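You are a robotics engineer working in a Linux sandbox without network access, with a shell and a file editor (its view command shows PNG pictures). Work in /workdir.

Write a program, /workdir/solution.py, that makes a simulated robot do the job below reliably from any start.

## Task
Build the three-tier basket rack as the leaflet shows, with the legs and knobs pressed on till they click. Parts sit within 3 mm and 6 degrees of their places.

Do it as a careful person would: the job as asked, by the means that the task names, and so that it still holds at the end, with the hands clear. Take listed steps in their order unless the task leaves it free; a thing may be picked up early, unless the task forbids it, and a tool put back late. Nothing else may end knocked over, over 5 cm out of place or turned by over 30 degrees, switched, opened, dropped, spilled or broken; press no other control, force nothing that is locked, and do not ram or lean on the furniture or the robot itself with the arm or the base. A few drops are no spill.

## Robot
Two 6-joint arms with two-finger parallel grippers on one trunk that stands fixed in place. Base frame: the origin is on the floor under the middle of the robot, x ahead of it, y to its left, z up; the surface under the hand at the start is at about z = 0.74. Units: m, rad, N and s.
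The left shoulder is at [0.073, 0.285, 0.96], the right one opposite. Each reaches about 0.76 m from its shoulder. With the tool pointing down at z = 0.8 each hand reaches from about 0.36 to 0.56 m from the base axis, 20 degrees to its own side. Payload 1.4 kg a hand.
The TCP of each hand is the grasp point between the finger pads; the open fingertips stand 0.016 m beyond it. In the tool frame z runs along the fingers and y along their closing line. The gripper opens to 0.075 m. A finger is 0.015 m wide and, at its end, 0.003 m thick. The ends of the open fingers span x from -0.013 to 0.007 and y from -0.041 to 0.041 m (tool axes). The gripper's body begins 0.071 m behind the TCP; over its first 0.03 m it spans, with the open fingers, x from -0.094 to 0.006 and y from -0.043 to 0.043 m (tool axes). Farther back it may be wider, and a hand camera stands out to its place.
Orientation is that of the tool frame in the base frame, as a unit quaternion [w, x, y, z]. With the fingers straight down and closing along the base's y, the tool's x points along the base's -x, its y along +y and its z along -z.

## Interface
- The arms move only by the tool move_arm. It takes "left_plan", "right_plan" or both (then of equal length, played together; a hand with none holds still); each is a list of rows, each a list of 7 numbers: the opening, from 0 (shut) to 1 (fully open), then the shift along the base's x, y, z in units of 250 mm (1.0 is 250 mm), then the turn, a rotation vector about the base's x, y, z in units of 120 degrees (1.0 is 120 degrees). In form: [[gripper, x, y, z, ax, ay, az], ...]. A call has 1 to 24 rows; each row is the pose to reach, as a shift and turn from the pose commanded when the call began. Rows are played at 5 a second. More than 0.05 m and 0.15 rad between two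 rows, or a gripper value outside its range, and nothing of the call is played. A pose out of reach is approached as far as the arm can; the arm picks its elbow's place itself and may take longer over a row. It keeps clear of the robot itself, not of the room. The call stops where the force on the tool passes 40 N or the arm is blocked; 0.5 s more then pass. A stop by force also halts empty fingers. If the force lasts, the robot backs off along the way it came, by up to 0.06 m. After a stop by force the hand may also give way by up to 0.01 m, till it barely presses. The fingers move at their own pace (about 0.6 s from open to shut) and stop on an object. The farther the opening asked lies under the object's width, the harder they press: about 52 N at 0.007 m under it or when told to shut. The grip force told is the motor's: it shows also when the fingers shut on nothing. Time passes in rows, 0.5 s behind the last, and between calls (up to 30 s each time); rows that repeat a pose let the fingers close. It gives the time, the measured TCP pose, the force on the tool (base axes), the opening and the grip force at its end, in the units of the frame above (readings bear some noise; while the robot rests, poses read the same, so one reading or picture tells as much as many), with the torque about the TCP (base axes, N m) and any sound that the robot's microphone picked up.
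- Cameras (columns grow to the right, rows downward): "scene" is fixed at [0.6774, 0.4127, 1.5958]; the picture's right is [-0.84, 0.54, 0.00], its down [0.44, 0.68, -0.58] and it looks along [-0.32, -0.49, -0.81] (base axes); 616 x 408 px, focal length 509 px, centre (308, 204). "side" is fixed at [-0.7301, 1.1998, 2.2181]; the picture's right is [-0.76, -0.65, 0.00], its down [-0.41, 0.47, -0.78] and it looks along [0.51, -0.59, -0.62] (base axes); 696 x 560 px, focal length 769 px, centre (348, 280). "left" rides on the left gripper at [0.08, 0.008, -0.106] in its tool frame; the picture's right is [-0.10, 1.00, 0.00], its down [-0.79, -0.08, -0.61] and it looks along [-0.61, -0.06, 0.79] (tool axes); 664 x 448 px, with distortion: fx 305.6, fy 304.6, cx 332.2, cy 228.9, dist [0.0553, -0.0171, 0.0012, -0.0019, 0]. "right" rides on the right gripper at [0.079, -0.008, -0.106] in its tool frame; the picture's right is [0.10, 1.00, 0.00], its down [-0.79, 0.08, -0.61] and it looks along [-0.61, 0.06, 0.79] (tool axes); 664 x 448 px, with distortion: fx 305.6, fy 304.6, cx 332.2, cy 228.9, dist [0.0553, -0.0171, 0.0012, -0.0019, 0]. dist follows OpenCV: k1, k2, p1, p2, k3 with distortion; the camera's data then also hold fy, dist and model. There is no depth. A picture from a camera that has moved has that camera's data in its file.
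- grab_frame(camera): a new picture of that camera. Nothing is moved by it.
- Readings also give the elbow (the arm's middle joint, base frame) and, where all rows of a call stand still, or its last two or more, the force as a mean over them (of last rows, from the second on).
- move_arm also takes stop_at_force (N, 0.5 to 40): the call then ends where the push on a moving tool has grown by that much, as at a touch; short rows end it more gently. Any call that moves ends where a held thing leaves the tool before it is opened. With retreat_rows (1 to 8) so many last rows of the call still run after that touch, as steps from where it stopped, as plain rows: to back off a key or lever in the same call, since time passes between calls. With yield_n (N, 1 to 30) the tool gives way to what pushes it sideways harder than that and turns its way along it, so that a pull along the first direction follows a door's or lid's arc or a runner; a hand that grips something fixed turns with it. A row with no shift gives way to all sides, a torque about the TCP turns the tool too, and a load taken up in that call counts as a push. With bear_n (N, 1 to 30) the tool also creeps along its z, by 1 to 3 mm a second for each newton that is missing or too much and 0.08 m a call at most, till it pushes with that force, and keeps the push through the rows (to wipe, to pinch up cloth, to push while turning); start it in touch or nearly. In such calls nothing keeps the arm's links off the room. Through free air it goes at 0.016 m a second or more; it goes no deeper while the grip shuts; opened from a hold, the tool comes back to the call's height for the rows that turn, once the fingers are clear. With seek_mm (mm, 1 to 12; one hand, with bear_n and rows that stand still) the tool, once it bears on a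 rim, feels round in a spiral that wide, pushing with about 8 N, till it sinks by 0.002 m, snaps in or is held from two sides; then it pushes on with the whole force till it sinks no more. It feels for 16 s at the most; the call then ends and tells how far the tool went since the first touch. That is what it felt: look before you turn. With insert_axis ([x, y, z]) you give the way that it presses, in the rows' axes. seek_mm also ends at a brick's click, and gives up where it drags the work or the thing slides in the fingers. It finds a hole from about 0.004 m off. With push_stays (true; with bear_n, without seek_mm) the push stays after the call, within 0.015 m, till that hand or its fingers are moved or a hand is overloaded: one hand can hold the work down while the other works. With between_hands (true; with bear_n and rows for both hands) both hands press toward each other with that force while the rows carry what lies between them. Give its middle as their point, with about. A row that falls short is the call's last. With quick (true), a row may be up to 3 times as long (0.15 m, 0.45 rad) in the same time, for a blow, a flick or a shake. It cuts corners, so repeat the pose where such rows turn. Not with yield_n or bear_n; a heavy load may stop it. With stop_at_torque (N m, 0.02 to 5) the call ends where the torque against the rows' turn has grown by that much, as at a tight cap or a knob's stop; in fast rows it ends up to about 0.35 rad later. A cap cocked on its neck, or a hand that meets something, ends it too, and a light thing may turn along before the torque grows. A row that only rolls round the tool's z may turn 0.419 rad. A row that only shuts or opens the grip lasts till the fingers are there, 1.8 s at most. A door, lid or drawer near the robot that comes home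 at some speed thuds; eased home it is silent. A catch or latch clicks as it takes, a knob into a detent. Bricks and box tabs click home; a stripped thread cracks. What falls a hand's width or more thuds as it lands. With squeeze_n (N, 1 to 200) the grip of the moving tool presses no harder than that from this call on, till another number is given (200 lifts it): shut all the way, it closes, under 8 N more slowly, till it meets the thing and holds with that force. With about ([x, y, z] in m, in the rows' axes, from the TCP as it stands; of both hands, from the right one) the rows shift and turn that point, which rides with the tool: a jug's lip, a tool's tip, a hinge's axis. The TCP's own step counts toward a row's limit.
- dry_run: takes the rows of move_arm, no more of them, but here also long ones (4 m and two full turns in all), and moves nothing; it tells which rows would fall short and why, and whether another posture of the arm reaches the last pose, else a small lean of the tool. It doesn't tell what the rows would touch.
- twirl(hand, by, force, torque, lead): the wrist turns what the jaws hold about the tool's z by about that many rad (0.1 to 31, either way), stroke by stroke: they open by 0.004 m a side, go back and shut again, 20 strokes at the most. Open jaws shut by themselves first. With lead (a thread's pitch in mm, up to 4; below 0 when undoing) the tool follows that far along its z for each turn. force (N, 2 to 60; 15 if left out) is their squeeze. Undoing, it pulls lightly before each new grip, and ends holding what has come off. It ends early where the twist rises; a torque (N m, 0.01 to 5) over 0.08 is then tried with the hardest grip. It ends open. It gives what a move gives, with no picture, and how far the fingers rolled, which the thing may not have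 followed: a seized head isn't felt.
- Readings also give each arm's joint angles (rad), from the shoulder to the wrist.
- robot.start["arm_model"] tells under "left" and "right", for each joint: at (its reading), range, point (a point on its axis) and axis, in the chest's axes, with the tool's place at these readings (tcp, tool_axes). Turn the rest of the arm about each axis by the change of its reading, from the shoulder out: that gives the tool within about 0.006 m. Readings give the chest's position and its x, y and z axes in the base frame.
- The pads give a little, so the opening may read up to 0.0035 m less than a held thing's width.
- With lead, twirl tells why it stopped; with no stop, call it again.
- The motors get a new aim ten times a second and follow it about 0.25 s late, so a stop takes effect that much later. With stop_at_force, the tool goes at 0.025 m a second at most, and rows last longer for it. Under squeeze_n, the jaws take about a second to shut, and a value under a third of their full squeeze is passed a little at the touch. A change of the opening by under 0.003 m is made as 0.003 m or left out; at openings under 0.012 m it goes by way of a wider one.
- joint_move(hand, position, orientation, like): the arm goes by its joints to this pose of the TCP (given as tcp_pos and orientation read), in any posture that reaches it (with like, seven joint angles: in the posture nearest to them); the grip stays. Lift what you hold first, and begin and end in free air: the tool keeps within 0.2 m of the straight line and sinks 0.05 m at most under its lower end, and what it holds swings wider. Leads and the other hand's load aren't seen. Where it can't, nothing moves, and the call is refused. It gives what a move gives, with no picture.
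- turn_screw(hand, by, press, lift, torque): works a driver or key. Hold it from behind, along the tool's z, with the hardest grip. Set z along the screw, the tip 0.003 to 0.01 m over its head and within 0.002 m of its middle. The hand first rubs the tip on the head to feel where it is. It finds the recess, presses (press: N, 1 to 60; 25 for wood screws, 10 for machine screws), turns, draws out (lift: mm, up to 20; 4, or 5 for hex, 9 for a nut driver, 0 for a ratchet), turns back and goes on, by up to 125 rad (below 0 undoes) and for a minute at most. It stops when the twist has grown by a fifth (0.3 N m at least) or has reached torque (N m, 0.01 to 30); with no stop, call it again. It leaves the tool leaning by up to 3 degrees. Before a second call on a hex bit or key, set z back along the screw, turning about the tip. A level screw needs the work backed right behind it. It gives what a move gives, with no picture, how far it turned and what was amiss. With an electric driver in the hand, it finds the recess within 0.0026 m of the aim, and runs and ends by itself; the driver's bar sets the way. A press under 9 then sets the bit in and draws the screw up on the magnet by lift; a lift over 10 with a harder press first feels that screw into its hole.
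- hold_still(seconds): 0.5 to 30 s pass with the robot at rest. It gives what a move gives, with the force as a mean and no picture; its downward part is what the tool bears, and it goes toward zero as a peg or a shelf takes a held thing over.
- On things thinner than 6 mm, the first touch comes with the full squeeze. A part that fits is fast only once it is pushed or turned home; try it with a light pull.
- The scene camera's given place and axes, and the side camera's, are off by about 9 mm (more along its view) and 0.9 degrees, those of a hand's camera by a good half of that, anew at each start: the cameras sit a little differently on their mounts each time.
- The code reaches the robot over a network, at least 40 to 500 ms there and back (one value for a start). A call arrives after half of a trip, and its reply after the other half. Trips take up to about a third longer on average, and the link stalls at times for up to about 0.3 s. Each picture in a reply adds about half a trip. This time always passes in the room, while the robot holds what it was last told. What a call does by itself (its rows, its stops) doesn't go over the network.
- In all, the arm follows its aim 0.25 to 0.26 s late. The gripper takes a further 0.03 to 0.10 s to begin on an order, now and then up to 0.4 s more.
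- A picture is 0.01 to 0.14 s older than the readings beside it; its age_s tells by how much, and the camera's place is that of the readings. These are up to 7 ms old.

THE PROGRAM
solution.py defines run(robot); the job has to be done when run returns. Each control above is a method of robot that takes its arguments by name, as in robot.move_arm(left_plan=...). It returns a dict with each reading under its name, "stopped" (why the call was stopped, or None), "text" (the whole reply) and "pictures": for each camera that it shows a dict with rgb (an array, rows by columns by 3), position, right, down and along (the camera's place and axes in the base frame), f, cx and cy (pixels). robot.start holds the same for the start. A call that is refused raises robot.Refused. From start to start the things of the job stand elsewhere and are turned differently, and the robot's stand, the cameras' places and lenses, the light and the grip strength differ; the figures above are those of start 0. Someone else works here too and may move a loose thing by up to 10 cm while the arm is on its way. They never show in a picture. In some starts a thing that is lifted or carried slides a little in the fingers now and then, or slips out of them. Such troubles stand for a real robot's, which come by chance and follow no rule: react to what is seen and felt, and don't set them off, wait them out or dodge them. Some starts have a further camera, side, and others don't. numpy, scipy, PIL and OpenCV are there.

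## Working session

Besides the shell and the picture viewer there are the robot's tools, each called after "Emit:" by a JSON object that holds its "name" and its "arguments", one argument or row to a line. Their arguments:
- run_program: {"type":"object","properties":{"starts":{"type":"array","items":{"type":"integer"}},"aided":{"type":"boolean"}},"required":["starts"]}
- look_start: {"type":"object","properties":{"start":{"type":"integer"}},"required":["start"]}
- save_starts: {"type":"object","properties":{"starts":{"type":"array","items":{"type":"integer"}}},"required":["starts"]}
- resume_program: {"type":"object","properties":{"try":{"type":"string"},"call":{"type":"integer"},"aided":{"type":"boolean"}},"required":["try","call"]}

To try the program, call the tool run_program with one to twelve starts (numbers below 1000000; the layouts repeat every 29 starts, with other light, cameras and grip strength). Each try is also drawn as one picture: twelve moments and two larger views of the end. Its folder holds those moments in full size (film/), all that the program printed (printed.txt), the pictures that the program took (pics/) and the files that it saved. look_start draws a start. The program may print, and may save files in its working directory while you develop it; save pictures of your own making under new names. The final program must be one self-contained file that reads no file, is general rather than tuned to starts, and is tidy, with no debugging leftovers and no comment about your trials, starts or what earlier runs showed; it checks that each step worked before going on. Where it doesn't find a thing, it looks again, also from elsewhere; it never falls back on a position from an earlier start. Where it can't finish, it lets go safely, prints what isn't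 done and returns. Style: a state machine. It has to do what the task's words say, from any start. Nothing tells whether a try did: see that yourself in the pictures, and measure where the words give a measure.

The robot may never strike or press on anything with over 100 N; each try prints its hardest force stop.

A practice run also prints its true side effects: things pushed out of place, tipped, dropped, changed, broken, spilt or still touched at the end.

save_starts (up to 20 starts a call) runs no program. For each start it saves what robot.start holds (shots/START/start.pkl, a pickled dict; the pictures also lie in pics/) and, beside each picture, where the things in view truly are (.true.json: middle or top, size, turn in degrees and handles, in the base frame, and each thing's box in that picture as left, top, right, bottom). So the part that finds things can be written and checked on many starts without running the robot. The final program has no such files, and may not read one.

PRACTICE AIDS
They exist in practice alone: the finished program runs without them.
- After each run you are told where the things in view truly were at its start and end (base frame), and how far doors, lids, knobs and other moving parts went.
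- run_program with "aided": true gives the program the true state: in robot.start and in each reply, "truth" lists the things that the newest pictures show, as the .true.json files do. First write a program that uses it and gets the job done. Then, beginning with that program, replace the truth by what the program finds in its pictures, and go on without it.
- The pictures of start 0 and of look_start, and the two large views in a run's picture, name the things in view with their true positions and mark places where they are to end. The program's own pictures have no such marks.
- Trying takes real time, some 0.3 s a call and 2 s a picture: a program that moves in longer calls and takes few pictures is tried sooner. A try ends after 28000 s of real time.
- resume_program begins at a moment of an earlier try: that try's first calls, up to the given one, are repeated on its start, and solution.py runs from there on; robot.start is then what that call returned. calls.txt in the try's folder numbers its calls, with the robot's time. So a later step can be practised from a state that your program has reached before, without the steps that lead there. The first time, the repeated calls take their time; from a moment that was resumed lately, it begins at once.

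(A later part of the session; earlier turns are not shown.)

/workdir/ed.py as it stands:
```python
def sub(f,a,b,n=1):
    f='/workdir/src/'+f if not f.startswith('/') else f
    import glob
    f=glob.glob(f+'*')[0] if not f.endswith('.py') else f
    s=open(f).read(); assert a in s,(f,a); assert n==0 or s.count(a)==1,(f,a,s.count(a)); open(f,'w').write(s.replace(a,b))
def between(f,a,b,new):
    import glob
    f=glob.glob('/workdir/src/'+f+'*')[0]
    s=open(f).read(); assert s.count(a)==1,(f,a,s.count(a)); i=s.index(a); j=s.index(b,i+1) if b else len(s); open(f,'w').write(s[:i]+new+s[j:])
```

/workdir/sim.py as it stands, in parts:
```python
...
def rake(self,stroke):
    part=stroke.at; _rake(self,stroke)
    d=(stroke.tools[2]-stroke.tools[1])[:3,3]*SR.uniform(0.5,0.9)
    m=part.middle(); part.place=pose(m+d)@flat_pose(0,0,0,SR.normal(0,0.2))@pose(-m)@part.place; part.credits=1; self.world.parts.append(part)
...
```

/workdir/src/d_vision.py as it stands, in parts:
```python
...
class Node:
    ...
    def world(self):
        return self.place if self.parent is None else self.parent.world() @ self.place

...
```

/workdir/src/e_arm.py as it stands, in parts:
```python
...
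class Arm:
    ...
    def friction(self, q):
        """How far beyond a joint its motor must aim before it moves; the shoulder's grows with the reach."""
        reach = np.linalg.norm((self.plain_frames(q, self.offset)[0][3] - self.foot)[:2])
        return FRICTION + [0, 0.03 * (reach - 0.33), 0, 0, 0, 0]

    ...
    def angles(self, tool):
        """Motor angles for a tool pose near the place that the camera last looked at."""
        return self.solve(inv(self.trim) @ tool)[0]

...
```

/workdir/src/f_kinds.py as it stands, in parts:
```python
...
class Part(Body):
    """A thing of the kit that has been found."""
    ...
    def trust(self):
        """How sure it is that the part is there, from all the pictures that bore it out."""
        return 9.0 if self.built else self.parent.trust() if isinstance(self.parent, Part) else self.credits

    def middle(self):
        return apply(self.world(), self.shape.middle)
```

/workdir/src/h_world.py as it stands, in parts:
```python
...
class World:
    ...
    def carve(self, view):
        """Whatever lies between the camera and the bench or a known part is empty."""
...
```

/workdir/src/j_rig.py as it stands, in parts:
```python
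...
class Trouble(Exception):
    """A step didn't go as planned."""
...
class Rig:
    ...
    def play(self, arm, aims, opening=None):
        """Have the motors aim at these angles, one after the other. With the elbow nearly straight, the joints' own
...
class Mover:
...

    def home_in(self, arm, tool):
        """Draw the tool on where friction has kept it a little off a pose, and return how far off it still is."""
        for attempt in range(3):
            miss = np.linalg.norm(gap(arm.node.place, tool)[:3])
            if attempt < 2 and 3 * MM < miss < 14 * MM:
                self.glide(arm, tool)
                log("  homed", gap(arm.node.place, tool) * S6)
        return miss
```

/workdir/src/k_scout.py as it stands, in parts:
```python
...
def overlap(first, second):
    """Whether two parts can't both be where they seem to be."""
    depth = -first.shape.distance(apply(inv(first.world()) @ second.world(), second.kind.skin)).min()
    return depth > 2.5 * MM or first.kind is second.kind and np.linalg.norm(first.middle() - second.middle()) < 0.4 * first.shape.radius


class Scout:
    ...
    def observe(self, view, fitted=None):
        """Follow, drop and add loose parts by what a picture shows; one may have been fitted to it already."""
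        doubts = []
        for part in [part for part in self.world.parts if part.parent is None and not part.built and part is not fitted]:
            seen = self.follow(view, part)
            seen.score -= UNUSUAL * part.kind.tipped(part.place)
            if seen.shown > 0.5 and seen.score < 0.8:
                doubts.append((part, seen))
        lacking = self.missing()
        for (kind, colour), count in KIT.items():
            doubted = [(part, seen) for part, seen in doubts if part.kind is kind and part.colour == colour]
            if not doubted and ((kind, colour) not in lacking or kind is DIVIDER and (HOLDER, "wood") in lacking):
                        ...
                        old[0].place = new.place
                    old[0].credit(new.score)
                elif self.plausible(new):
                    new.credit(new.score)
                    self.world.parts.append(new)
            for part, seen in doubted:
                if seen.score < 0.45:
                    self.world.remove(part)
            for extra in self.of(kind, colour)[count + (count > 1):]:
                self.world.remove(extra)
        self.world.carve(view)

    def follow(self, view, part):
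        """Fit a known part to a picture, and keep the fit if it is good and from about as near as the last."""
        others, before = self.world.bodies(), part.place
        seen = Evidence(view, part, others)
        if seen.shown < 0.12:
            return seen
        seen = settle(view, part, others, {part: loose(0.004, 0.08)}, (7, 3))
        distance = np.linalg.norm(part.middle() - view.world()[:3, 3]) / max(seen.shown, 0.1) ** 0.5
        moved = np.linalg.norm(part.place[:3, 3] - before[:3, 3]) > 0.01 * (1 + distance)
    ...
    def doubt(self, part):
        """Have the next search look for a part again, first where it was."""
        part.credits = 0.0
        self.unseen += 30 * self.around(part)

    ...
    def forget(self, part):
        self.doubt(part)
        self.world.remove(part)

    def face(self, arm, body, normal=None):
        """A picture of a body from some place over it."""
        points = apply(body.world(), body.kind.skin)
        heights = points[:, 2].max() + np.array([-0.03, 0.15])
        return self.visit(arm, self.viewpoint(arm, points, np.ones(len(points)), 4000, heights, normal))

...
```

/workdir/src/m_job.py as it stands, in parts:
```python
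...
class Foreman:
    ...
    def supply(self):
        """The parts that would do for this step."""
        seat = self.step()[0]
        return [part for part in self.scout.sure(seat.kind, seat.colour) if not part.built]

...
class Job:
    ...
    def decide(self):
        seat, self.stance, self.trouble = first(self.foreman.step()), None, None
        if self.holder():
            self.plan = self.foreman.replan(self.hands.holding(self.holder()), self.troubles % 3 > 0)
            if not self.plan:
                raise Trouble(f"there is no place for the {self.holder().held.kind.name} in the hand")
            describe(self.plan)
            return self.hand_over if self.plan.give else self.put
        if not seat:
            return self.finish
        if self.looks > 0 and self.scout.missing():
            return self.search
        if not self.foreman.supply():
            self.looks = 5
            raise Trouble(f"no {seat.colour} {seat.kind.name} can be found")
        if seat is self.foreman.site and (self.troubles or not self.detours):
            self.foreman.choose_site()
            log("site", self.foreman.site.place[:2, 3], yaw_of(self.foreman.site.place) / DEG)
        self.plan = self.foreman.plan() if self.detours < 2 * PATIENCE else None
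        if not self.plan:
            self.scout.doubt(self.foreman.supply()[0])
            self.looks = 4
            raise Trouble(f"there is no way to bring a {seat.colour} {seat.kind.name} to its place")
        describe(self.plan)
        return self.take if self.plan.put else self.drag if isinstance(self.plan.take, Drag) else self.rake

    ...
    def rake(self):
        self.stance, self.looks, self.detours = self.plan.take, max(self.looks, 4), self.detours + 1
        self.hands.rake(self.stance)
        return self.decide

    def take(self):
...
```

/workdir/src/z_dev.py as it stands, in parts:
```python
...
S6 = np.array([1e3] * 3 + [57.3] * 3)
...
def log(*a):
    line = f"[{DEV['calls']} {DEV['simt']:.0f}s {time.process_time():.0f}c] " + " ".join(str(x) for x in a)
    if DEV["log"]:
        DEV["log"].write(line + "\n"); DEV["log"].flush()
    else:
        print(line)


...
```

```bash
cd /workdir && cat src/f_kinds.py src/h_world.py && cat build.py && cat sim.py
```

```text
# ---------------------------------------------------------------- what can be done with each kind of part

class Grasp:
    """A pinch: the tool's pose in the part's axes, the width between the pads, and how much it is disliked."""

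    def __init__(self, tool, width, cost):
        self.tool, self.width, self.cost = tool, width, cost
        self.opening = min(width + 16 * MM, OPEN) * (width > 0)


class Kind:
    """A kind of part. It looks the same after `fold` turns about its z; `downs` are the sides that it can rest on;
    `pinches` are (point, closing direction, width, cost) in mm, the point being where the pads' middles go."""

    def __init__(self, name, shape, fold, downs, pinches=(), depths=(3,)):
        self.name, self.shape, self.fold = name, shape, fold
        self.spins = poses(np.zeros(3), turns(np.arange(fold) * 2 * math.pi / fold, 2))
        self.rests = [self.resting(turn_onto(unit(np.array(down, float) + [1e-9, 0, 0]), -EZ)) for down in downs]
        self.skin = self.thinned(shape.edges(np.array([1.0, 0.5, 0.2]))[0], shape.radius / 9)
        self.grasps = [grasp for pinch in pinches for grasp in self.around(*pinch, depths)]
        self.tools = np.array([grasp.tool for grasp in self.grasps]).reshape(-1, 4, 4)
        self.costs = np.array([grasp.cost for grasp in self.grasps])

    def resting(self, axes):
        """The pose with these axes that touches the floor z = 0, its middle over the origin."""
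        return pose(-(axes @ self.shape.middle) * [1, 1, 0] - (self.shape.corners @ axes[2]).min() * EZ, axes)

    @staticmethod
    def thinned(points, spacing):
        return points[np.unique((points / spacing).round(), axis=0, return_index=True)[1]]

    def around(self, point, closing, width, cost, depths):
        """The grasps of one pinch from all the directions in which the open hand is clear of the part."""
        grasps = []
        for flip in (1,) if self.fold > 2 else (1, -1):
            y = flip * np.array(closing, float)
            for angle in np.arange(0, 360, 9) * DEG:
                z = rot(y * angle) @ -EZ if abs(y[2]) < 0.5 else rot(y * angle) @ EX
                axes = np.stack([cross(y, z), y, z], 1)
                for depth in depths:
                    tool = pose((point - axes @ [-2.0, 0, depth]) * MM, axes)
                    grasp = Grasp(tool, width * MM, cost + 0.03 * max(depth, 0))
                    tools = np.array([tool, tool @ pose(-0.012 * EZ), tool, tool])
                    openings = [grasp.opening, grasp.opening, grasp.width + 8 * MM, grasp.width + 3 * MM]
                    balls = gripper_balls(tools, np.array(openings))
                    room = self.shape.distance(balls.reshape(-1, 3)).reshape(4, -1) - HAND[:, 3]
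                    if room[:3].min() > 2.5 * MM and room[3].min() > 0.5 * MM and room[0, HAND[:, 2] < -0.025].min() > 6 * MM:
                        grasps.append(grasp)
        return grasps

    def firm(self, grasp):
        """Whether enough of both pads bears on the part."""
        pad = np.array([(x, 0, z) for x in range(-14, 6, 2) for z in range(-12, 12, 2) if x > z - 17]) * MM
        inside = [self.shape.distance(apply(grasp.tool, pad + side * (grasp.width / 2 - MM) * EY)) < 0 for side in (-1, 1)]
        return min(np.sum(inside, 1)) >= 12

    def level(self, place, like):
        """The pose, shifted and turned in the plane from like, that is nearest to place."""
        turn = rot(EZ * yaw_of(place @ inv(like)))
        shift = (apply(place, self.shape.middle) - apply(like, self.shape.middle)) * [1, 1, 0]
        middle = apply(like, self.shape.middle)
        return pose(middle + shift - turn @ middle, turn) @ like

    def tipped(self, place):
        """Whether a pose is of any but the usual rest."""
        return abs(place[2, 2] - self.rests[0][2, 2]) > 0.1

    def alike(self, place, like):
        """Whether a fit that starts from either of two resting poses would end the same."""
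        if self is LEG:
            return abs(place[:3, 2] @ like[:3, 2]) > 0.9
        return abs(place[2, 3] - like[2, 3]) < MM and np.linalg.norm(gap(self.nearest_spin(place, like), like)[3:]) < 0.45

    def nearest_spin(self, place, like):
        """The pose that looks the same as place and is turned least from like."""
        if self.fold > 2:
            return pose(place[:3, 3], turn_onto(like[:3, 2], place[:3, 2]) @ like[:3, :3])
        options = place @ self.spins
        return options[(options[:, :3, :3] * like[:3, :3]).sum((1, 2)).argmax()]


BASKET = Kind("basket", basket_shape(), 2, [-EZ, EZ],
              [((93, y, 30), EX, 3, 0.2 + abs(y) / 60) for y in (-30, 0, 30)]
              + [((x, 63, 30), EY, 3, abs(x) / 100) for x in (-58, -32, 32, 58)])
DIVIDER = Kind("divider", divider_shape(), 2, [EY],
               [((0, 0, 34), EY, 3, 0), ((0, 0, 12), EY, 3, 0.5), ((0, 0, 23), EZ, 46, 1)]
               + [((42, 0, 17), EZ, 34, 1), ((42, 0, 23), EY, 3, 1), ((42, 0, 31), EY, 3, 1)], (3, 10.5))
LEG = Kind("leg", leg_shape(), 36, [EX, -EZ],
           [((0, 0, z), EY, 20, cost) for z, cost in ((6, 0.8), (11, 0.1), (19, 0), (30, 0), (41, 0), (50, 0), (55, 0.8))], (2, 7, 10.5))
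KNOB = Kind("knob", knob_shape(), 36, [-EZ, EX, EZ], [((0, 0, z), EY, 21.6, 0) for z in (6, 10, 13)], (2, 6.5, 9.5))
CUP = Kind("cup", cup_shape(), 1, [-EZ, EX, -EX, -EY, (0, 26, -7), (0, -8, 33)],
           [((0, -2, 25), EX, 58, 0), ((0, -16.5, 26), EY, 3, 0.1), ((0, -2, 11), EX, 58, 0.3), ((0, 0, 12), EY, 36, 0.3)]
           + [((0, y, 30), EX, 58, 0.6) for y in (-10, 10)] + [((x, 3.55, 31), EY, 43.1, 0.6) for x in (-20, 0, 20)])
HOLDER = Kind("holder", holder_shape(), 2, [-EZ])
POSTS = np.array([(x, y, 41.5) for x in (-90, 90) for y in (-60, 60)]) * MM
FLOOR = 5.9 * MM
TIERS = ("green", "yellow", "red")
KIT = {**{(BASKET, colour): 1 for colour in TIERS},
       (HOLDER, "wood"): 1, (CUP, "blue"): 2, (DIVIDER, "white"): 3, (LEG, "white"): 8, (KNOB, "black"): 4}


class Part(Body):
    """A thing of the kit that has been found."""

    def __init__(self, kind, colour, place, parent=None):
        super().__init__(kind.shape, colour, place, parent)
        self.kind = kind
        self.built = False
        self.score = self.credits = 0.0
        self.moves = 0
        self.distance = 1.0
        self.contents = [Part(DIVIDER, "white", pose((0, y * MM, 8 * MM)), self) for y in (-36, 0, 36) if kind is HOLDER]

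    def credit(self, score):
        self.credits += max(score - 0.7, 0)

    def trust(self):
        """How sure it is that the part is there, from all the pictures that bore it out."""
        return 9.0 if self.built else self.parent.trust() if isinstance(self.parent, Part) else self.credits

    def middle(self):
        return apply(self.world(), self.shape.middle)


# ---------------------------------------------------------------- what is known of the bench

CELL = 0.01
CELLS = np.stack(np.meshgrid(*(np.arange(low, high + CELL / 2, CELL) for low, high in zip(BENCH_LOW, BENCH_HIGH)),
                             TABLE + CELL * np.arange(19), indexing="ij"), -1)
FAR = 0.04
WALL = 0.015


class World:
    """The parts found so far, the bench's near and right edges (a wall stands just beyond the right one), and the space
    over the bench that no camera has yet seen to be empty."""

    def __init__(self, arms):
        self.arms = arms
        self.parts, self.ghosts = [], []
        self.unknown = np.ones(CELLS.shape[:3], bool)
        self.cleanness = np.zeros(CELLS.shape[:2])
        self.near, self.right = 0.385, -0.48
        self.field = None

    def bodies(self):
        return [body for part in self.parts for body in [part] + part.contents]

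    def standing(self):
        """The bodies that no hand holds."""
        return [body for body in self.bodies() if all(body is not arm.held for arm in self.arms)]

    def remove(self, part):
        for group in [self.parts] + [other.contents for other in self.parts]:
            if part in group:
                group.remove(part)

    def carve(self, view):
        """Whatever lies between the camera and the bench or a known part is empty."""
        bench, known = (view.likeness("bench") > 0).astype(np.uint8), np.zeros(view.open.shape, np.uint8)
        for body in self.standing():
            if body.middle()[2] < TABLE + 0.06:
                known |= cv2.dilate(view.silhouette(body.shape, body.world()), disc(3))
        plain = cv2.morphologyEx(bench | (view.likeness("yellow") > 0), cv2.MORPH_OPEN, disc(2))
        _, labels, stats, _ = cv2.connectedComponentsWithStats(plain | known)
        light = np.bincount(labels.ravel(), view.channels()[0].ravel()) / np.maximum(stats[:, 4], 1)
        plain &= ((stats[:, 4] > 0.05 * plain.size) | (light > -0.12))[labels]  # a dim island is the side of something else
        plain = cv2.morphologyEx(plain | known, cv2.MORPH_CLOSE, disc(4))
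        ok, at, _ = self.steeply_seen(view, CELLS[self.unknown])
        ok[ok] = plain[at] > 0
        self.unknown[self.unknown] = ~ok
        self.field = None
        ok, at, ranges = self.steeply_seen(view, CELLS[:, :, 0])
        to_dirt = cv2.distanceTransform(bench | known | (view.open == 0), cv2.DIST_L2, 3)[at] * ranges / view.focus[0]
        votes = np.where(to_dirt < 0.7 * CELL, -1.5, np.where(known[at], 0.2, 1)) * np.minimum(0.35 / ranges, 1) ** 2
        self.cleanness[ok] = np.clip(self.cleanness[ok] + votes, -1, 1.4)
        top = ndimage.binary_opening(~self.unknown[:, :, 0] & (self.cleanness > 0), np.ones((3, 3)))
        self.near = min([0.385] + list(CELLS[top.sum(1) > 14, 0, 0, 0] - CELL))
        self.right = min([-0.48] + list(CELLS[0, top.sum(0) > 6, 0, 1] - CELL))

    @staticmethod
    def steeply_seen(view, points):
        """Which points a picture shows from above, and their pixels and ranges."""
        eye = view.world()[:3, 3]
        pixels, ok = view.shown(apply(inv(view.world()), points))
        ranges = np.linalg.norm(points - eye, axis=-1)
        ok &= eye[2] - points[..., 2] > 0.35 * ranges
        return ok, tuple(pixels[ok].round().astype(int).T[::-1]), ranges[ok]

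    def foreign(self, points):
        """How far points lie from anything unknown that stands on the bench."""
        if self.field is None:
            solid = np.logical_and.accumulate(self.unknown, 2)
            solid[..., :2] &= solid[..., 2:3]
            solid = ndimage.binary_opening(solid, np.ones((2, 2, 1)))
            solid[(CELLS[..., 0] < self.near + 0.025) | (CELLS[..., 1] < self.right + 0.025)] = False
            padded = np.pad(solid, ((10, 10), (10, 10), (0, 10)))
            self.field = (ndimage.distance_transform_edt(~padded) - ndimage.distance_transform_edt(padded)) * CELL
        index = (points - CELLS[0, 0, 0]) / CELL + [10, 10, 0]
        return ndimage.map_coordinates(self.field, index.T, order=1, mode="nearest") - 0.4 * CELL

    @staticmethod
    def under(points):
        """The index of the bench's cell under each point."""
        index = np.clip(((points[..., :2] - BENCH_LOW) / CELL).round().astype(int), 0, np.array(CELLS.shape[:2]) - 1)
        return index[..., 0], index[..., 1]

    def bare(self, points):
        """Whether the bench has been seen under each point."""
        return ~self.unknown[:, :, 0][self.under(points)]

    def clean(self, points):
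        """Whether not even a thin thing, such as a cable, lies under each point."""
        return self.cleanness[self.under(points)] > 0

    def room(self, centres, radii, skip=(), other=None, far=FAR):
        """For each set of balls, how far it is from touching anything or the other balls, up to far."""
        sets = centres.reshape(-1, len(radii), 3)
        rooms = np.minimum((np.minimum(sets[..., 2] - TABLE, sets[..., 1] - self.right + WALL) - radii).min(1), far)
        clear = rooms > -5 * MM
        if clear.any():
            points, sizes = sets[clear].reshape(-1, 3), np.tile(radii, clear.sum())
            room = np.minimum(self.foreign(points) - sizes, np.repeat(rooms[clear], len(radii)))
            lows, highs = (np.ascontiguousarray(points.T) + sign * (sizes + np.maximum(room, 0)) for sign in (-1, 1))
            near = (lows[0] < TRUNK.high[0] + 5 * MM) & (sizes < 0.053)
            room[near] = np.minimum(room[near], TRUNK.distance(points[near]) - sizes[near] - 5 * MM)
            for body in self.standing() + self.ghosts:
                if body not in skip:
                    place = body.world()
                    middle, half = apply(place, body.shape.middle), np.abs(place[:3, :3]) @ (body.shape.high - body.shape.low) / 2
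                    near = np.flatnonzero(((lows < (middle + half)[:, None]) & (highs > (middle - half)[:, None])).all(0))
                    if len(near):
                        room[near] = np.minimum(room[near], body.shape.distance(apply(inv(place), points[near])) - sizes[near])
            if other:
                room = np.minimum(room, ball_room(points, *other, far + radii.max()) - sizes)
            rooms[clear] = room.reshape(-1, len(radii)).min(1)
        return rooms.reshape(centres.shape[:-2])


def ball_room(points, centres, radii, far=0.1):
    """How far each point lies outside all of these balls, up to far."""
    room, reach = np.full(len(points), far), far + radii[:, None]
    near = np.arange(len(points))
    for axis, (low, high) in enumerate(zip((centres - reach).min(0), (centres + reach).max(0))):
        near = near[(points[near, axis] > low) & (points[near, axis] < high)]
    for chunk in np.array_split(near, len(near) // 4000 + 1):
        room[chunk] = np.minimum((cdist(points[chunk], centres) - radii).min(1), far)
    return room
import glob,sys,re
args=sys.argv[1:]
src=''.join(open(f).read() for f in sorted(glob.glob('/workdir/src/[a-w]_*.py')))
if args and args[0]=='final':
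    import ast
    drop=set()
    for n in ast.walk(ast.parse(src)):
        if isinstance(n,ast.Expr) and isinstance(n.value,ast.Call) and getattr(n.value.func,'id','') in('log','show','describe','checkpoint'):
            drop|=set(range(n.lineno,n.end_lineno+1))
    src=''.join(l for k,l in enumerate(src.splitlines(True),1) if k not in drop and not l.rstrip().endswith('# DEV'))
    src=re.sub(r'\n{4,}','\n\n\n',src)
else:
    resume=None
    if args: resume=sorted(glob.glob(f'/workdir/runs/{args[0]}*/dev/s{int(args[1]):04d}_*.pk'),key=lambda f:__import__('os').path.getmtime(f))[0]
    src+=open('/workdir/src/z_dev.py').read()+f'\nRESUME={resume!r}\nRESUME_STATE={(args[2] if len(args)>2 else None)!r}\n'
    for f in sorted(glob.glob('/workdir/src/x_*.py')): src+=open(f).read()
    print(resume)
compile(src,'solution.py','exec')
open('/workdir/solution.py','w').write(src)
exec(open('sv.py').read())
import io
SR=np.random.default_rng(0)
def draw(self,arm,path,shake):
    arm.q=np.array(path[-1]); arm.aim=arm.q-arm.sag
    arm.update(); ST['len']+=length_of(path)
Rig.draw=draw
def grip(self,arm,opening): arm.opening=arm.width=opening
Rig.grip=grip
def push(self,arm,q,point,force,shake=0): self.clicks+=np.linalg.norm(force)>10
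Rig.push=push
Rig.look=lambda self,arm:None
_pinch=Hands.pinch
def pinch(self,arm,part,grasp,place):
    self.rig.grip=lambda a,o: setattr(a,'width',grasp.width); _pinch(self,arm,part,grasp,place); del self.rig.grip
Hands.pinch=pinch
if os.environ.get('FORCE'): force_drags([1,2,3,4,5,6,7,8,9])
Hands.find_held=lambda s,v,a:True
Hands.sight=lambda s,a,seat=None,held=True:None
Hands.peek=lambda s,a,seat:None
Hands.check=lambda s,a,p,seat:True
Hands.look_across=lambda s,a,seat:None
def focus(s,a,p,l=0):
    if p.parent is None and not p.built and not hasattr(p,'jolted'):
        m=p.middle(); p.jolted=True; p.place=pose(m+[*SR.normal(0,2.5*MM,2),0])@flat_pose(0,0,0,SR.normal(0,2*DEG))@pose(-m)@p.place
Scout.focus=focus
def search(s):
    for p in s.world.parts: p.credits=1
Scout.search=search
Scout.observe=lambda s,v,f=None:None
class OK: edges=score=shown=1
locate=lambda *a:OK
_rake=Hands.rake
def rake(self,stroke):
    part=stroke.at; _rake(self,stroke)
    d=(stroke.tools[2]-stroke.tools[1])[:3,3]*SR.uniform(0.5,0.9)
    m=part.middle(); part.place=pose(m+d)@flat_pose(0,0,0,SR.normal(0,0.2))@pose(-m)@part.place; part.credits=1; self.world.parts.append(part)
Hands.rake=rake
ST={}
def perturb(job,n):
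    W=job.world
    for _ in range(n):
        p=job.foreman.loose_parts()[SR.integers(len(job.foreman.loose_parts()))]; old=p.place
        for _ in range(100):
            a=SR.uniform(0,6.28); m=apply(old,p.shape.middle); p.place=pose(m+SR.uniform(.03,.1)*np.array([math.cos(a),math.sin(a),0]))@flat_pose(0,0,0,SR.normal(0,0.5))@pose(-m)@old
            pts=apply(p.place,floor_points(p.kind))
            if W.bare(pts).all() and pts[:,0].min()>W.near and min(np.linalg.norm((p.middle()-a.foot)[:2]) for a in W.arms)<.69 and all(cdist(pts[:,:2],apply(o.world(),floor_points(o.kind))[:,:2]).min()>.014 for o in W.parts if o is not p): break
        else: p.place=old
def simulate(S,seed=0,verbose=False):
    global SR,print
    job=true_world(S); job.scout.searches=0; job.mated=False; job.trouble=None; SR=np.random.default_rng(seed+S); job.looks=0; job.troubles=job.detours=0
    if seed: perturb(job,4)
    RANDOM.bit_generator.state=np.random.default_rng(seed).bit_generator.state
    ST.update(len=0); out=io.StringIO(); DEV['log']=out; t0=time.process_time()
    say=print; print=lambda *a: log('PRINT',*a)
    import signal
    def late(*a): raise TimeoutError
    signal.signal(signal.SIGALRM,late); signal.alarm(int(os.environ.get('CAP',270)))
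    try: job.run(job.decide)
    except Exception: log('CRASH',traceback.format_exc())
    signal.alarm(0); print=say; L=out.getvalue().split('\n'); open(f'tmp/sim_{S}_{seed}.txt','w').write(out.getvalue())
    P=[l for l in L if ' PLAN ' in l]; pr=[l.split('PRINT ')[1] for l in L if 'PRINT' in l]
    mx=max([float(x[1:]) for l in P if 'SEAT' in l for x in l.split('SEAT')[1].split()[1:2]]+[0])
    print(S,seed,'site',job.foreman.site.place[:2,3],'aside',sum(' spot ' in l for l in P)-1,'rake',sum('RAKE' in l for l in P),'pass',sum('pass' in l for l in P),'maxput',mx,f'cpu {time.process_time()-t0:.0f}','CRASH'*('CRASH' in out.getvalue()),[p[:60] for p in dict.fromkeys(pr) if p!='The rack is built.'],flush=True)
    return job
if __name__=='__main__':
    for S in eval(sys.argv[1]): simulate(S,int(sys.argv[2]) if len(sys.argv)>2 else 0)
```

```bash
cd /workdir && cat > tmp/e.py <<'EOF'
from ed import *
sub('k_','''            for extra in self.of(kind, colour)[count + (count > 1):]:
                self.world.remove(extra)
        self.world.carve(view)
''','''            for extra in self.of(kind, colour)[count + (count > 1):]:
                self.world.remove(extra)
        self.weed()
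        self.world.carve(view)

    def weed(self):
        """Of two loose parts that seem to be in one place, drop the less sure, if it is of the same kind or in doubt."""
        for weak, strong in itertools.combinations(sorted(self.world.lying(), key=Part.trust), 2):
            if (weak.kind is strong.kind or weak.trust() < 0.5) and overlap(strong, weak):
                log("weeded", weak.kind.name, weak.trust(), weak.middle(), strong.kind.name, strong.trust(), strong.middle())
                self.world.remove(weak)
''')
sub('k_','''for part in [part for part in self.world.parts if part.parent is None and not part.built and part is not fitted]:''',
'''for part in [part for part in self.world.lying() if part is not fitted]:''')
sub('k_','''    def face(self, arm''','''    def reconsider(self, part):
        """Doubt a part, and forget the small ones at its place, to find them afresh."""
        self.doubt(part)
        for other in self.world.lying():
            if other.kind in (LEG, KNOB, CUP) and np.linalg.norm(other.middle() - part.middle()) < 0.08:
                self.forget(other)

    def face(self, arm''')
sub('h_','''    def remove(self, part):''','''    def lying(self):
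        """The parts that lie on the bench by themselves."""
        return [part for part in self.parts if part.parent is None and not part.built]

    def remove(self, part):''')
sub('m_','''            self.scout.doubt(self.foreman.supply()[0])
            self.looks = 4
''','''            self.scout.reconsider(self.foreman.supply()[0])
''')
sub('m_','''            self.looks = 5
            raise Trouble(f"no {seat''','''            raise Trouble(f"no {seat''')
sub('m_','''        self.hands.rake(self.stance)
        return self.decide''','''        self.hands.rake(self.stance)
        self.foreman.failures.append(self.stance)
        return self.decide''')
between('j_','    def home_in(self',None,'''    def home_in(self, arm, tool):
        """Aim on by as much as friction keeps the tool off a pose, and return how far off it still is."""
        q = arm.angles(tool)
        for attempt in range(4):
            miss = np.linalg.norm(gap(arm.node.place, tool)[:3])
            if attempt < 3 and 3.5 * MM < miss < 14 * MM:
                lead = np.clip(arm.aim + arm.sag - arm.q, -2 * arm.friction(q), 2 * arm.friction(q))
                self.rig.play(arm, [q + lead - arm.sag] * 2)
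                log("  homed", gap(arm.node.place, tool) * S6)
        return miss
''')
EOF
PYTHONPATH=. python3 tmp/e.py; cat ed.py; cat src/e_arm.py; cat src/z_dev.py | head -120
```

```text
def sub(f,a,b,n=1):
    f='/workdir/src/'+f if not f.startswith('/') else f
    import glob
    f=glob.glob(f+'*')[0] if not f.endswith('.py') else f
    s=open(f).read(); assert a in s,(f,a); assert n==0 or s.count(a)==1,(f,a,s.count(a)); open(f,'w').write(s.replace(a,b))
def between(f,a,b,new):
    import glob
    f=glob.glob('/workdir/src/'+f+'*')[0]
    s=open(f).read(); assert s.count(a)==1,(f,a,s.count(a)); i=s.index(a); j=s.index(b,i+1) if b else len(s); open(f,'w').write(s[:i]+new+s[j:])


# ---------------------------------------------------------------- the arms

OPEN = 0.075
# What parts the true tool from the motors' readings: six joint offsets, the sag of two wrist joints, the shift and
# lean of the arm's foot, and the shift of the TCP. These are the values expected before anything has been seen.
FAULT_MEAN = np.array([0, 6, 0, 0, 0, 0, 10, 4.5, 0, 0, 0, 0, -14, 0, 0, 0]) * 1e-3
FAULT_SPREAD = np.array([5, 7, 5, 40, 22, 30, 3, 2, 8, 4, 3, 4, 5, 1, 0.5, 1]) * 1e-3
JOINT_PLAY = np.array([2.2, 0.8, 0.8, 1.2, 1.0, 0.8]) * 1e-3
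STIFFNESS = np.array([80.0, 80.0, 80.0, 10.0, 10.0, 10.0])
FRICTION = np.array([4, 14, 9, 11, 7, 6]) * 1e-3
STRAIGHTEST = 0.11
SAG = np.array([0, 4, -3, 5.5, 0, 0]) * 1e-3


def hand_balls():
    """Balls (x, y, z, radius, side) that fill the gripper; those with a side ride on that finger."""
    balls = []
    for z, step in ((13.2, 3.5), (9, 4.5), (4, 6), (-2, 7), (-10, 8), (-20, 10), (-32, 13), (-46, 17), (-60, 22)):
        back, front, inner, outer = (np.interp(z, FINGER[:, 0], FINGER[:, k]) for k in range(1, 5))
        radius = max((outer - inner) / 2, 1.6) + max(0.0, -z - 15) * 0.06
        for x in np.linspace(back + radius * 0.7, front - radius * 0.7, round((front - back - radius) / step) + 1):
            balls += [(x, side * (inner + radius), z, radius, side) for side in (-1, 1)]
    balls += [(x, y, -84, 23, 0) for x in (-80, -56, -32, -8) for y in (-29, 0, 29)]
    balls += [(-44, 0, z, 42, 0) for z in (-110, -140, -175)]
    balls += [(-80, 0, -112, 25, 0), (82, 0, -110, 28, 0), (50, 0, -116, 16, 0), (28, 0, -118, 16, 0), (6, 0, -120, 16, 0)]
    return np.array(balls) * [MM, MM, MM, MM, 1]


HAND = hand_balls()
LINK_RADII = np.array([52, 52, 52, 48, 48, 48, 50, 60, 54, 54]) * MM
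NO_LOAD = np.zeros((0, 3))


def gripper_balls(tools, opening):
    """Centres of the gripper's balls for an array of tool poses."""
    centres = HAND[:, :3] + np.multiply.outer(np.multiply.outer(opening, HAND[:, 4]) / 2, EY)
    return centres @ np.swapaxes(tools[..., :3, :3], -1, -2) + tools[..., None, :3, 3]


class Arm:
    """One arm. Its angles are azimuth, three pitches, swing and roll: R = Rz Ry Ry Ry Rx Rz."""

    def __init__(self, side, start):
        self.side = side
        model, real = start["arm_model"][side], [0, 1, 3, 4, 5, 6]
        chest = np.array(start["chest position"])
        point, axis = np.array(model["point"])[real] + chest, unit(np.array(model["axis"], float)[real])
        tool = pose(np.array(model["tcp"]) + chest, Rotation.from_matrix(np.array(model["tool_axes"]).T).as_matrix())
        hub = point[5] + axis[5] * ((point[4] - point[5]) @ axis[5])
        self.foot = np.append(point[0, :2], point[1, 2])
        self.lengths = np.linalg.norm(np.diff([self.foot, point[1], point[2], point[3], hub], axis=0), axis=1)
        self.offset = tool[:3, :3].T @ (tool[:3, 3] - hub)
        self.faults = FAULT_MEAN.copy()
        at = self.plain_angles(tool, self.offset)[0]
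        signs = np.sign((self.jacobian(at)[3:].T * axis).sum(1))
        spans = np.array(model["range"])[real] - np.array(model["at"])[real][:, None]
        self.limits = np.sort(at[:, None] + signs[:, None] * spans, axis=1)
        self.limits[2, 0] = STRAIGHTEST
        self.read(start)
        self.aim = self.q.copy()
        self.opening = self.width
        self.trim, self.sag = np.eye(4), SAG
        self.adrift = False
        self.node = Node(self.tool(self.q))
        self.pinch = Node(np.eye(4), self.node)
        self.mount = self.held = self.grasp = self.other = None
        out = np.sign(self.foot[1])
        self.parking = self.solve(pose((0.29, out * 0.34, 1.07), turns(out * 0.17, 2) @ turns(2.95, 1)))[0]

    def read(self, reply):
        self.reading = quaternion_pose(reply[self.side + "_tcp_pos"], reply[self.side + "_orientation"])
        self.q = self.plain_angles(self.reading, self.offset)[0]
        self.width = reply[self.side + "_grip_width"]
        self.force = np.array(reply[self.side + "_force"])

    def plain_frames(self, q, offset):
        """Shoulder, elbow, wrist and hub points, the wrist's axes and the tool's pose, for an array of angles."""
        out = np.stack([np.cos(q[..., 0]), np.sin(q[..., 0]), np.zeros_like(q[..., 0])], -1)
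        points = [self.foot + self.lengths[0] * out]
        pitches = np.cumsum(q[..., 1:4], -1)
        for k in range(3):
            pitch = pitches[..., k, None]
            points.append(points[-1] + self.lengths[k + 1] * (np.sin(pitch) * out + np.cos(pitch) * EZ))
        wrist = turns(q[..., 0], 2) @ turns(pitches[..., 2], 1)
        axes = wrist @ turns(q[..., 4], 0) @ turns(q[..., 5], 2)
        return points, wrist, poses(points[-1] + axes @ offset, axes)

    def plain_angles(self, tools, offset, straightest=0.0):
        """Angles for an array of tool poses, and how far the elbow could still stretch."""
        hub = tools[..., :3, 3] - tools[..., :3, :3] @ offset - self.foot
        azimuth = np.arctan2(hub[..., 1], hub[..., 0])
        m = turns(-azimuth, 2) @ tools[..., :3, :3]
        pitch = np.arctan2(m[..., 0, 2], m[..., 2, 2]) % (2 * math.pi)
        near, upper, fore, link = self.lengths
        x = np.hypot(hub[..., 0], hub[..., 1]) - near - link * np.sin(pitch)
        z = hub[..., 2] - link * np.cos(pitch)
        elbow = np.arccos(np.clip((x * x + z * z - upper ** 2 - fore ** 2) / (2 * upper * fore), -1, math.cos(straightest)))
        shoulder = np.arctan2(x, z) - np.arctan2(fore * np.sin(elbow), upper + fore * np.cos(elbow))
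        return np.stack([azimuth, shoulder, elbow, pitch - shoulder - elbow, -np.arcsin(np.clip(m[..., 1, 2], -1, 1)),
                         np.arctan2(m[..., 1, 0], m[..., 1, 1])], -1), upper + fore - np.hypot(x, z)

    def commanded(self, q):
        return self.plain_frames(q, self.offset)[2]

    def bend(self, q):
        """How far the links stand from what the motors read."""
        pitch = q[..., 1:4].sum(-1)
        bend = np.zeros(q.shape) + self.faults[:6]
        bend[..., 3] += self.faults[6] * np.sin(pitch)
        bend[..., 4] += self.faults[7] * np.sin(q[..., 4]) * np.cos(pitch)
        return bend

    def stand(self):
        lean = rot(np.append(self.faults[11:13], 0))
        return pose(self.foot + self.faults[8:11] - lean @ self.foot, lean)

    def tool(self, q):
        """Where the tool truly is at these motor angles."""
        return self.stand() @ self.plain_frames(q + self.bend(q), self.offset + self.faults[13:])[2]

    def solve(self, tools):
        """Motor angles for an array of true tool poses, and their least distance from a limit."""
        q, stretch = self.plain_angles(inv(self.stand()) @ tools, self.offset + self.faults[13:], STRAIGHTEST + 0.03)
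        q = q - self.bend(q)
        return q, np.minimum(np.minimum(self.slack(q), stretch * 25), 1.3 - np.abs(q[..., 4]))

    def jacobian(self, q, point=None):
        points, wrist, tool = self.plain_frames(q, self.offset)
        axes = np.stack([np.zeros_like(points[0]) + EZ] + [wrist[..., 1]] * 3 + [wrist[..., 0], tool[..., :3, 2]], -2)
        origins = np.stack([np.zeros_like(points[0]) + self.foot] + points + points[-1:], -2)
        levers = (tool[..., :3, 3] if point is None else point)[..., None, :] - origins
        return np.swapaxes(np.concatenate([cross(axes, levers), axes], -1), -1, -2)

    def pushing(self, q, point, force):
        """How far beyond these angles the motors must aim for the arm to push with a force at a point."""
        return force @ self.jacobian(q, point)[..., :3, :] / STIFFNESS

    def friction(self, q):
        """How far beyond a joint its motor must aim before it moves; the shoulder's grows with the reach."""
        reach = np.linalg.norm((self.plain_frames(q, self.offset)[0][3] - self.foot)[:2])
        return FRICTION + [0, 0.03 * (reach - 0.33), 0, 0, 0, 0]

    def slack(self, q):
        return np.minimum(q - self.limits[:, 0], self.limits[:, 1] - q).min(-1)

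    def balls(self, q, opening, load=NO_LOAD):
        """Centres and radii of the balls that fill the arm and its load (points in tool axes) for an array of angles."""
        (shoulder, elbow, wrist, hub), axes, tool = self.plain_frames(q + self.bend(q), self.offset + self.faults[13:])
        links = [hub - 0.05 * axes[..., 0], wrist - 0.025 * axes[..., 0]]
        links += [wrist + (elbow - wrist) * f for f in (0, 0.2, 0.4, 0.6, 0.8, 1)]
        links += [elbow + (shoulder - elbow) * f for f in (0.25, 0.5)]
        carried = load @ np.swapaxes(tool[..., :3, :3], -1, -2) + tool[..., None, :3, 3]
        centres = np.concatenate([gripper_balls(tool, opening), np.stack(links, -2), carried], -2)
        return apply(self.stand(), centres), np.concatenate([HAND[:, 3], LINK_RADII, np.zeros(len(load))])

    def load(self):
        return apply(self.pinch.place @ self.held.place, self.held.kind.skin) if self.held else NO_LOAD

    def update(self):
        self.node.place = self.trim @ self.tool(self.q)

    def angles(self, tool):
        """Motor angles for a tool pose near the place that the camera last looked at."""
        return self.solve(inv(self.trim) @ tool)[0]

    def fingers(self):
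        return [Body(FINGERS[side], "black", pose(side * self.width / 2 * EY), self.node) for side in (-1, 1)]

    def gripper(self):
        return self.fingers() + [Body(PALM, "black", np.eye(4), self.node)]


def calibrate(arms, sightings):
    """Fit the arms' faults to sightings (arm, angles, thing, its pose in the tool's axes, covariance there) of things
    that stand still on the bench. Returns the things' poses."""
    things = list(dict.fromkeys(s[2] for s in sightings))
    size = len(FAULT_MEAN)
    x = np.concatenate([arm.faults for arm in arms] + [np.zeros(3 * len(things))])
    roots = []
    for arm, q, thing, seen, covariance in sightings:
        world = arm.tool(q) @ seen
        k = size * len(arms) + 3 * things.index(thing)
        x[k:k + 3] = world[0, 3], world[1, 3], yaw_of(world)
        turn = np.kron(np.eye(2), arm.tool(q)[:3, :3])
        play = arm.jacobian(q, world[:3, 3]) * JOINT_PLAY
        floor = np.diag([0.3 * MM] * 3 + [0.1 * DEG] * 3) ** 2
        roots.append(np.linalg.inv(np.linalg.cholesky(3 * turn @ covariance @ turn.T + play @ play.T + floor)))

    def errors(x):
        for k, arm in enumerate(arms):
            arm.faults = x[size * k:size * (k + 1)]
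        flats = x[size * len(arms):].reshape(-1, 3)
        places = {thing: flat_pose(f[0], f[1], TABLE, f[2]) for thing, f in zip(things, flats)}
        misses = [gap(arm.tool(q) @ seen, places[thing]) for arm, q, thing, seen, _ in sightings]
        for miss in misses:
            miss[5] = wrap(miss[5], math.pi)
        misses = [root @ miss for root, miss in zip(roots, misses)]
        return np.concatenate(misses + [(arm.faults - FAULT_MEAN) / FAULT_SPREAD for arm in arms]), places

    slopes = None
    for k, scale in enumerate((1e3, 30, 15, 8, 5, 4, 4)):
        e = errors(x)[0]
        if k in (0, 2):
            slopes = np.array([(errors(x + 1e-6 * d)[0] - e) / 1e-6 for d in np.eye(len(x))]).T
        weights = np.ones(len(e))
        n = 6 * len(sightings)
        weights[:n] = np.repeat(1 / (1 + (e[:n].reshape(-1, 6) ** 2).sum(1) / scale ** 2), 6)
        x = x - np.linalg.solve(slopes.T @ (slopes * weights[:, None]), slopes.T @ (weights * e))
    return errors(x)[1]


# ---------------------------------------------------------------- DEV
import pickle, gzip, os, time, sys, traceback, glob
np.set_printoptions(precision=2, suppress=True, linewidth=170)
S6 = np.array([1e3] * 3 + [57.3] * 3)
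DEV = dict(calls=0, t0=time.time(), log=None, replies=[], simt=0.0, shown=0)


def log(*a):
    line = f"[{DEV['calls']} {DEV['simt']:.0f}s {time.process_time():.0f}c] " + " ".join(str(x) for x in a)
    if DEV["log"]:
        DEV["log"].write(line + "\n"); DEV["log"].flush()
    else:
        print(line)


def describe(plan):
    def one(s):
        return f"{s.arm.side[0]} c{s.cost:.1f} at{s.tool[:3,3]*1e3//1} tilt{angle_between(-EZ,s.tool[:3,2])/DEG:.0f}"
    g = plan.take.grasp
    if isinstance(plan.take, Drag):
        return log("PLAN DRAG", plan.take.at.colour, one(plan.take), plan.take.shift * 1e3 // 1)
    if not plan.put:
        t = plan.take
        return log("PLAN RAKE", t.at.kind.name, t.at.middle()[:2] * 1e3 // 1, one(t), f"roll{t.q[5]/DEG:.0f} pull{np.linalg.norm(t.tools[2]-t.tools[1])*1e3:.0f} beyond{np.linalg.norm((apply(t.tool,EZ*.014)-t.at.middle())[:2])*1e3:.0f}")
    log("PLAN", plan.take.at.colour, plan.take.at.kind.name, one(plan.take), "->", "pass " + one(plan.give) + " " + one(plan.receive) + " ->" if plan.give else "",
        "SEAT" if plan.put.at.parent else "spot", one(plan.put), "grasp", g.tool[:3, 3] * 1e3 // 1, g.tool[:3, 2])


def drawn(v, bodies, s=1.5, others=()):
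    im = cv2.resize(v.rgb[..., ::-1].astype(np.uint8), None, fx=s, fy=s, interpolation=cv2.INTER_CUBIC)
    for b in bodies:
        P, u, n, o = v.outline(b, list(bodies) + list(others))
        for p, k in zip(u, o):
            cv2.circle(im, (int(((p[0] + .5) * s - .5) * 16), int(((p[1] + .5) * s - .5) * 16)), 11, (255, 0, 255) if k else (255, 255, 0), -1, cv2.LINE_AA, 4)
    return im


def show(view, bodies, others=()):
    if DEV.get("dir"):
        DEV["shown"] += 1
        cv2.imwrite(f"{DEV['dir']}/v{DEV['calls']:04d}_{DEV['shown']}.jpg", drawn(view, bodies, 1.5, others))


def constants():
    out = {"TRUNK": TRUNK, "PALM": PALM}
    for k in (BASKET, DIVIDER, LEG, KNOB, CUP, HOLDER):
        out["K" + k.name] = k; out["S" + k.name] = k.shape
    return out


class Saver(pickle.Pickler):
    def persistent_id(self, obj):
        if isinstance(obj, Recorder): return "robot"
        if isinstance(obj, type) and obj.__module__ == Node.__module__: return "T" + obj.__name__
        if isinstance(obj, Grasp):
            for k in (BASKET, DIVIDER, LEG, KNOB, CUP):
                if any(obj is g for g in k.grasps): return ("G", k.name, obj.tool.tobytes(), obj.width)
        if isinstance(obj, (Kind, Shape)):
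            return next(n for n, c in constants().items() if c is obj)
        return None


class Loader(pickle.Unpickler):
    def persistent_load(self, pid):
        if pid == "robot": return self.robot
        if isinstance(pid, tuple):
            tool = np.frombuffer(pid[2]).reshape(4, 4).copy()
            return next((g for g in constants()["K" + pid[1]].grasps if np.allclose(g.tool, tool, atol=1e-6)), Grasp(tool, pid[3], 0))
        if pid[0] == "T" and pid != "TRUNK": return globals()[pid[1:]]
        return constants()[pid]


def checkpoint(job, state):
    log("STATE", state.__name__)
    if DEV.get("dir"):
        field, job.world.field = job.world.field, None
        pairs, job.mover.planner.pairs = job.mover.planner.pairs, {}
        with gzip.open(f"{DEV['dir']}/s{DEV['calls']:04d}_{state.__name__}.pk", "wb", 1) as f:
            Saver(f).dump((job, state.__name__, RANDOM.bit_generator.state, DEV["calls"]))
        job.world.field, job.mover.planner.pairs = field, pairs


def restore(path, robot):
    loader = Loader(gzip.open(path)); loader.robot = robot
    job, name, RANDOM.bit_generator.state, DEV["calls"] = loader.load()
    for k, v in dict(dragged=0, stuck=[], reserved=[], costs={}, waiting=[]).items(): job.foreman.__dict__.setdefault(k, v)
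    for p in job.world.bodies(): p.__dict__.setdefault('moves', 0)
    for s in sum(job.foreman.steps, []): s.__dict__.setdefault('drop', 0.0); s.__dict__.setdefault('guide', None if s.kind is BASKET else s.parent)
    return job, getattr(job, name)


class Recorder:
    def __init__(self, robot):
        self.robot, self.start = robot, robot.start
        self.Refused = getattr(robot, "Refused", Exception)

    def __getattr__(self, name):
        def call(**kw):
            DEV["calls"] += 1
            reply = getattr(self.robot, name)(**kw)
            DEV["simt"] = reply.get("time", DEV["simt"])
            if DEV.get("dir"):
                with open(f"{DEV['dir']}/replies.pk", "ab") as f:
                    light = dict(reply, pictures={c: dict(p, rgb=cv2.imencode(".png", p["rgb"], [cv2.IMWRITE_PNG_COMPRESSION, 1])[1]) for c, p in (reply.get("pictures") or {}).items()})
                    pickle.dump((DEV["calls"], name, kw, light), f)
            if name != "grab_frame":
                odd = [l for l in reply["text"].split("\n") if l.strip() and not l.startswith(("left_", "right_", "time", "chest", "left joints", "right joints", "stops so far"))]
                if odd: log("  TEXT", " | ".join(odd)[:400])
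            return reply
        return call


FORCE_DRAGS = False


def force_drags(stages):
    plain, stages = Foreman.plan, list(stages)
```

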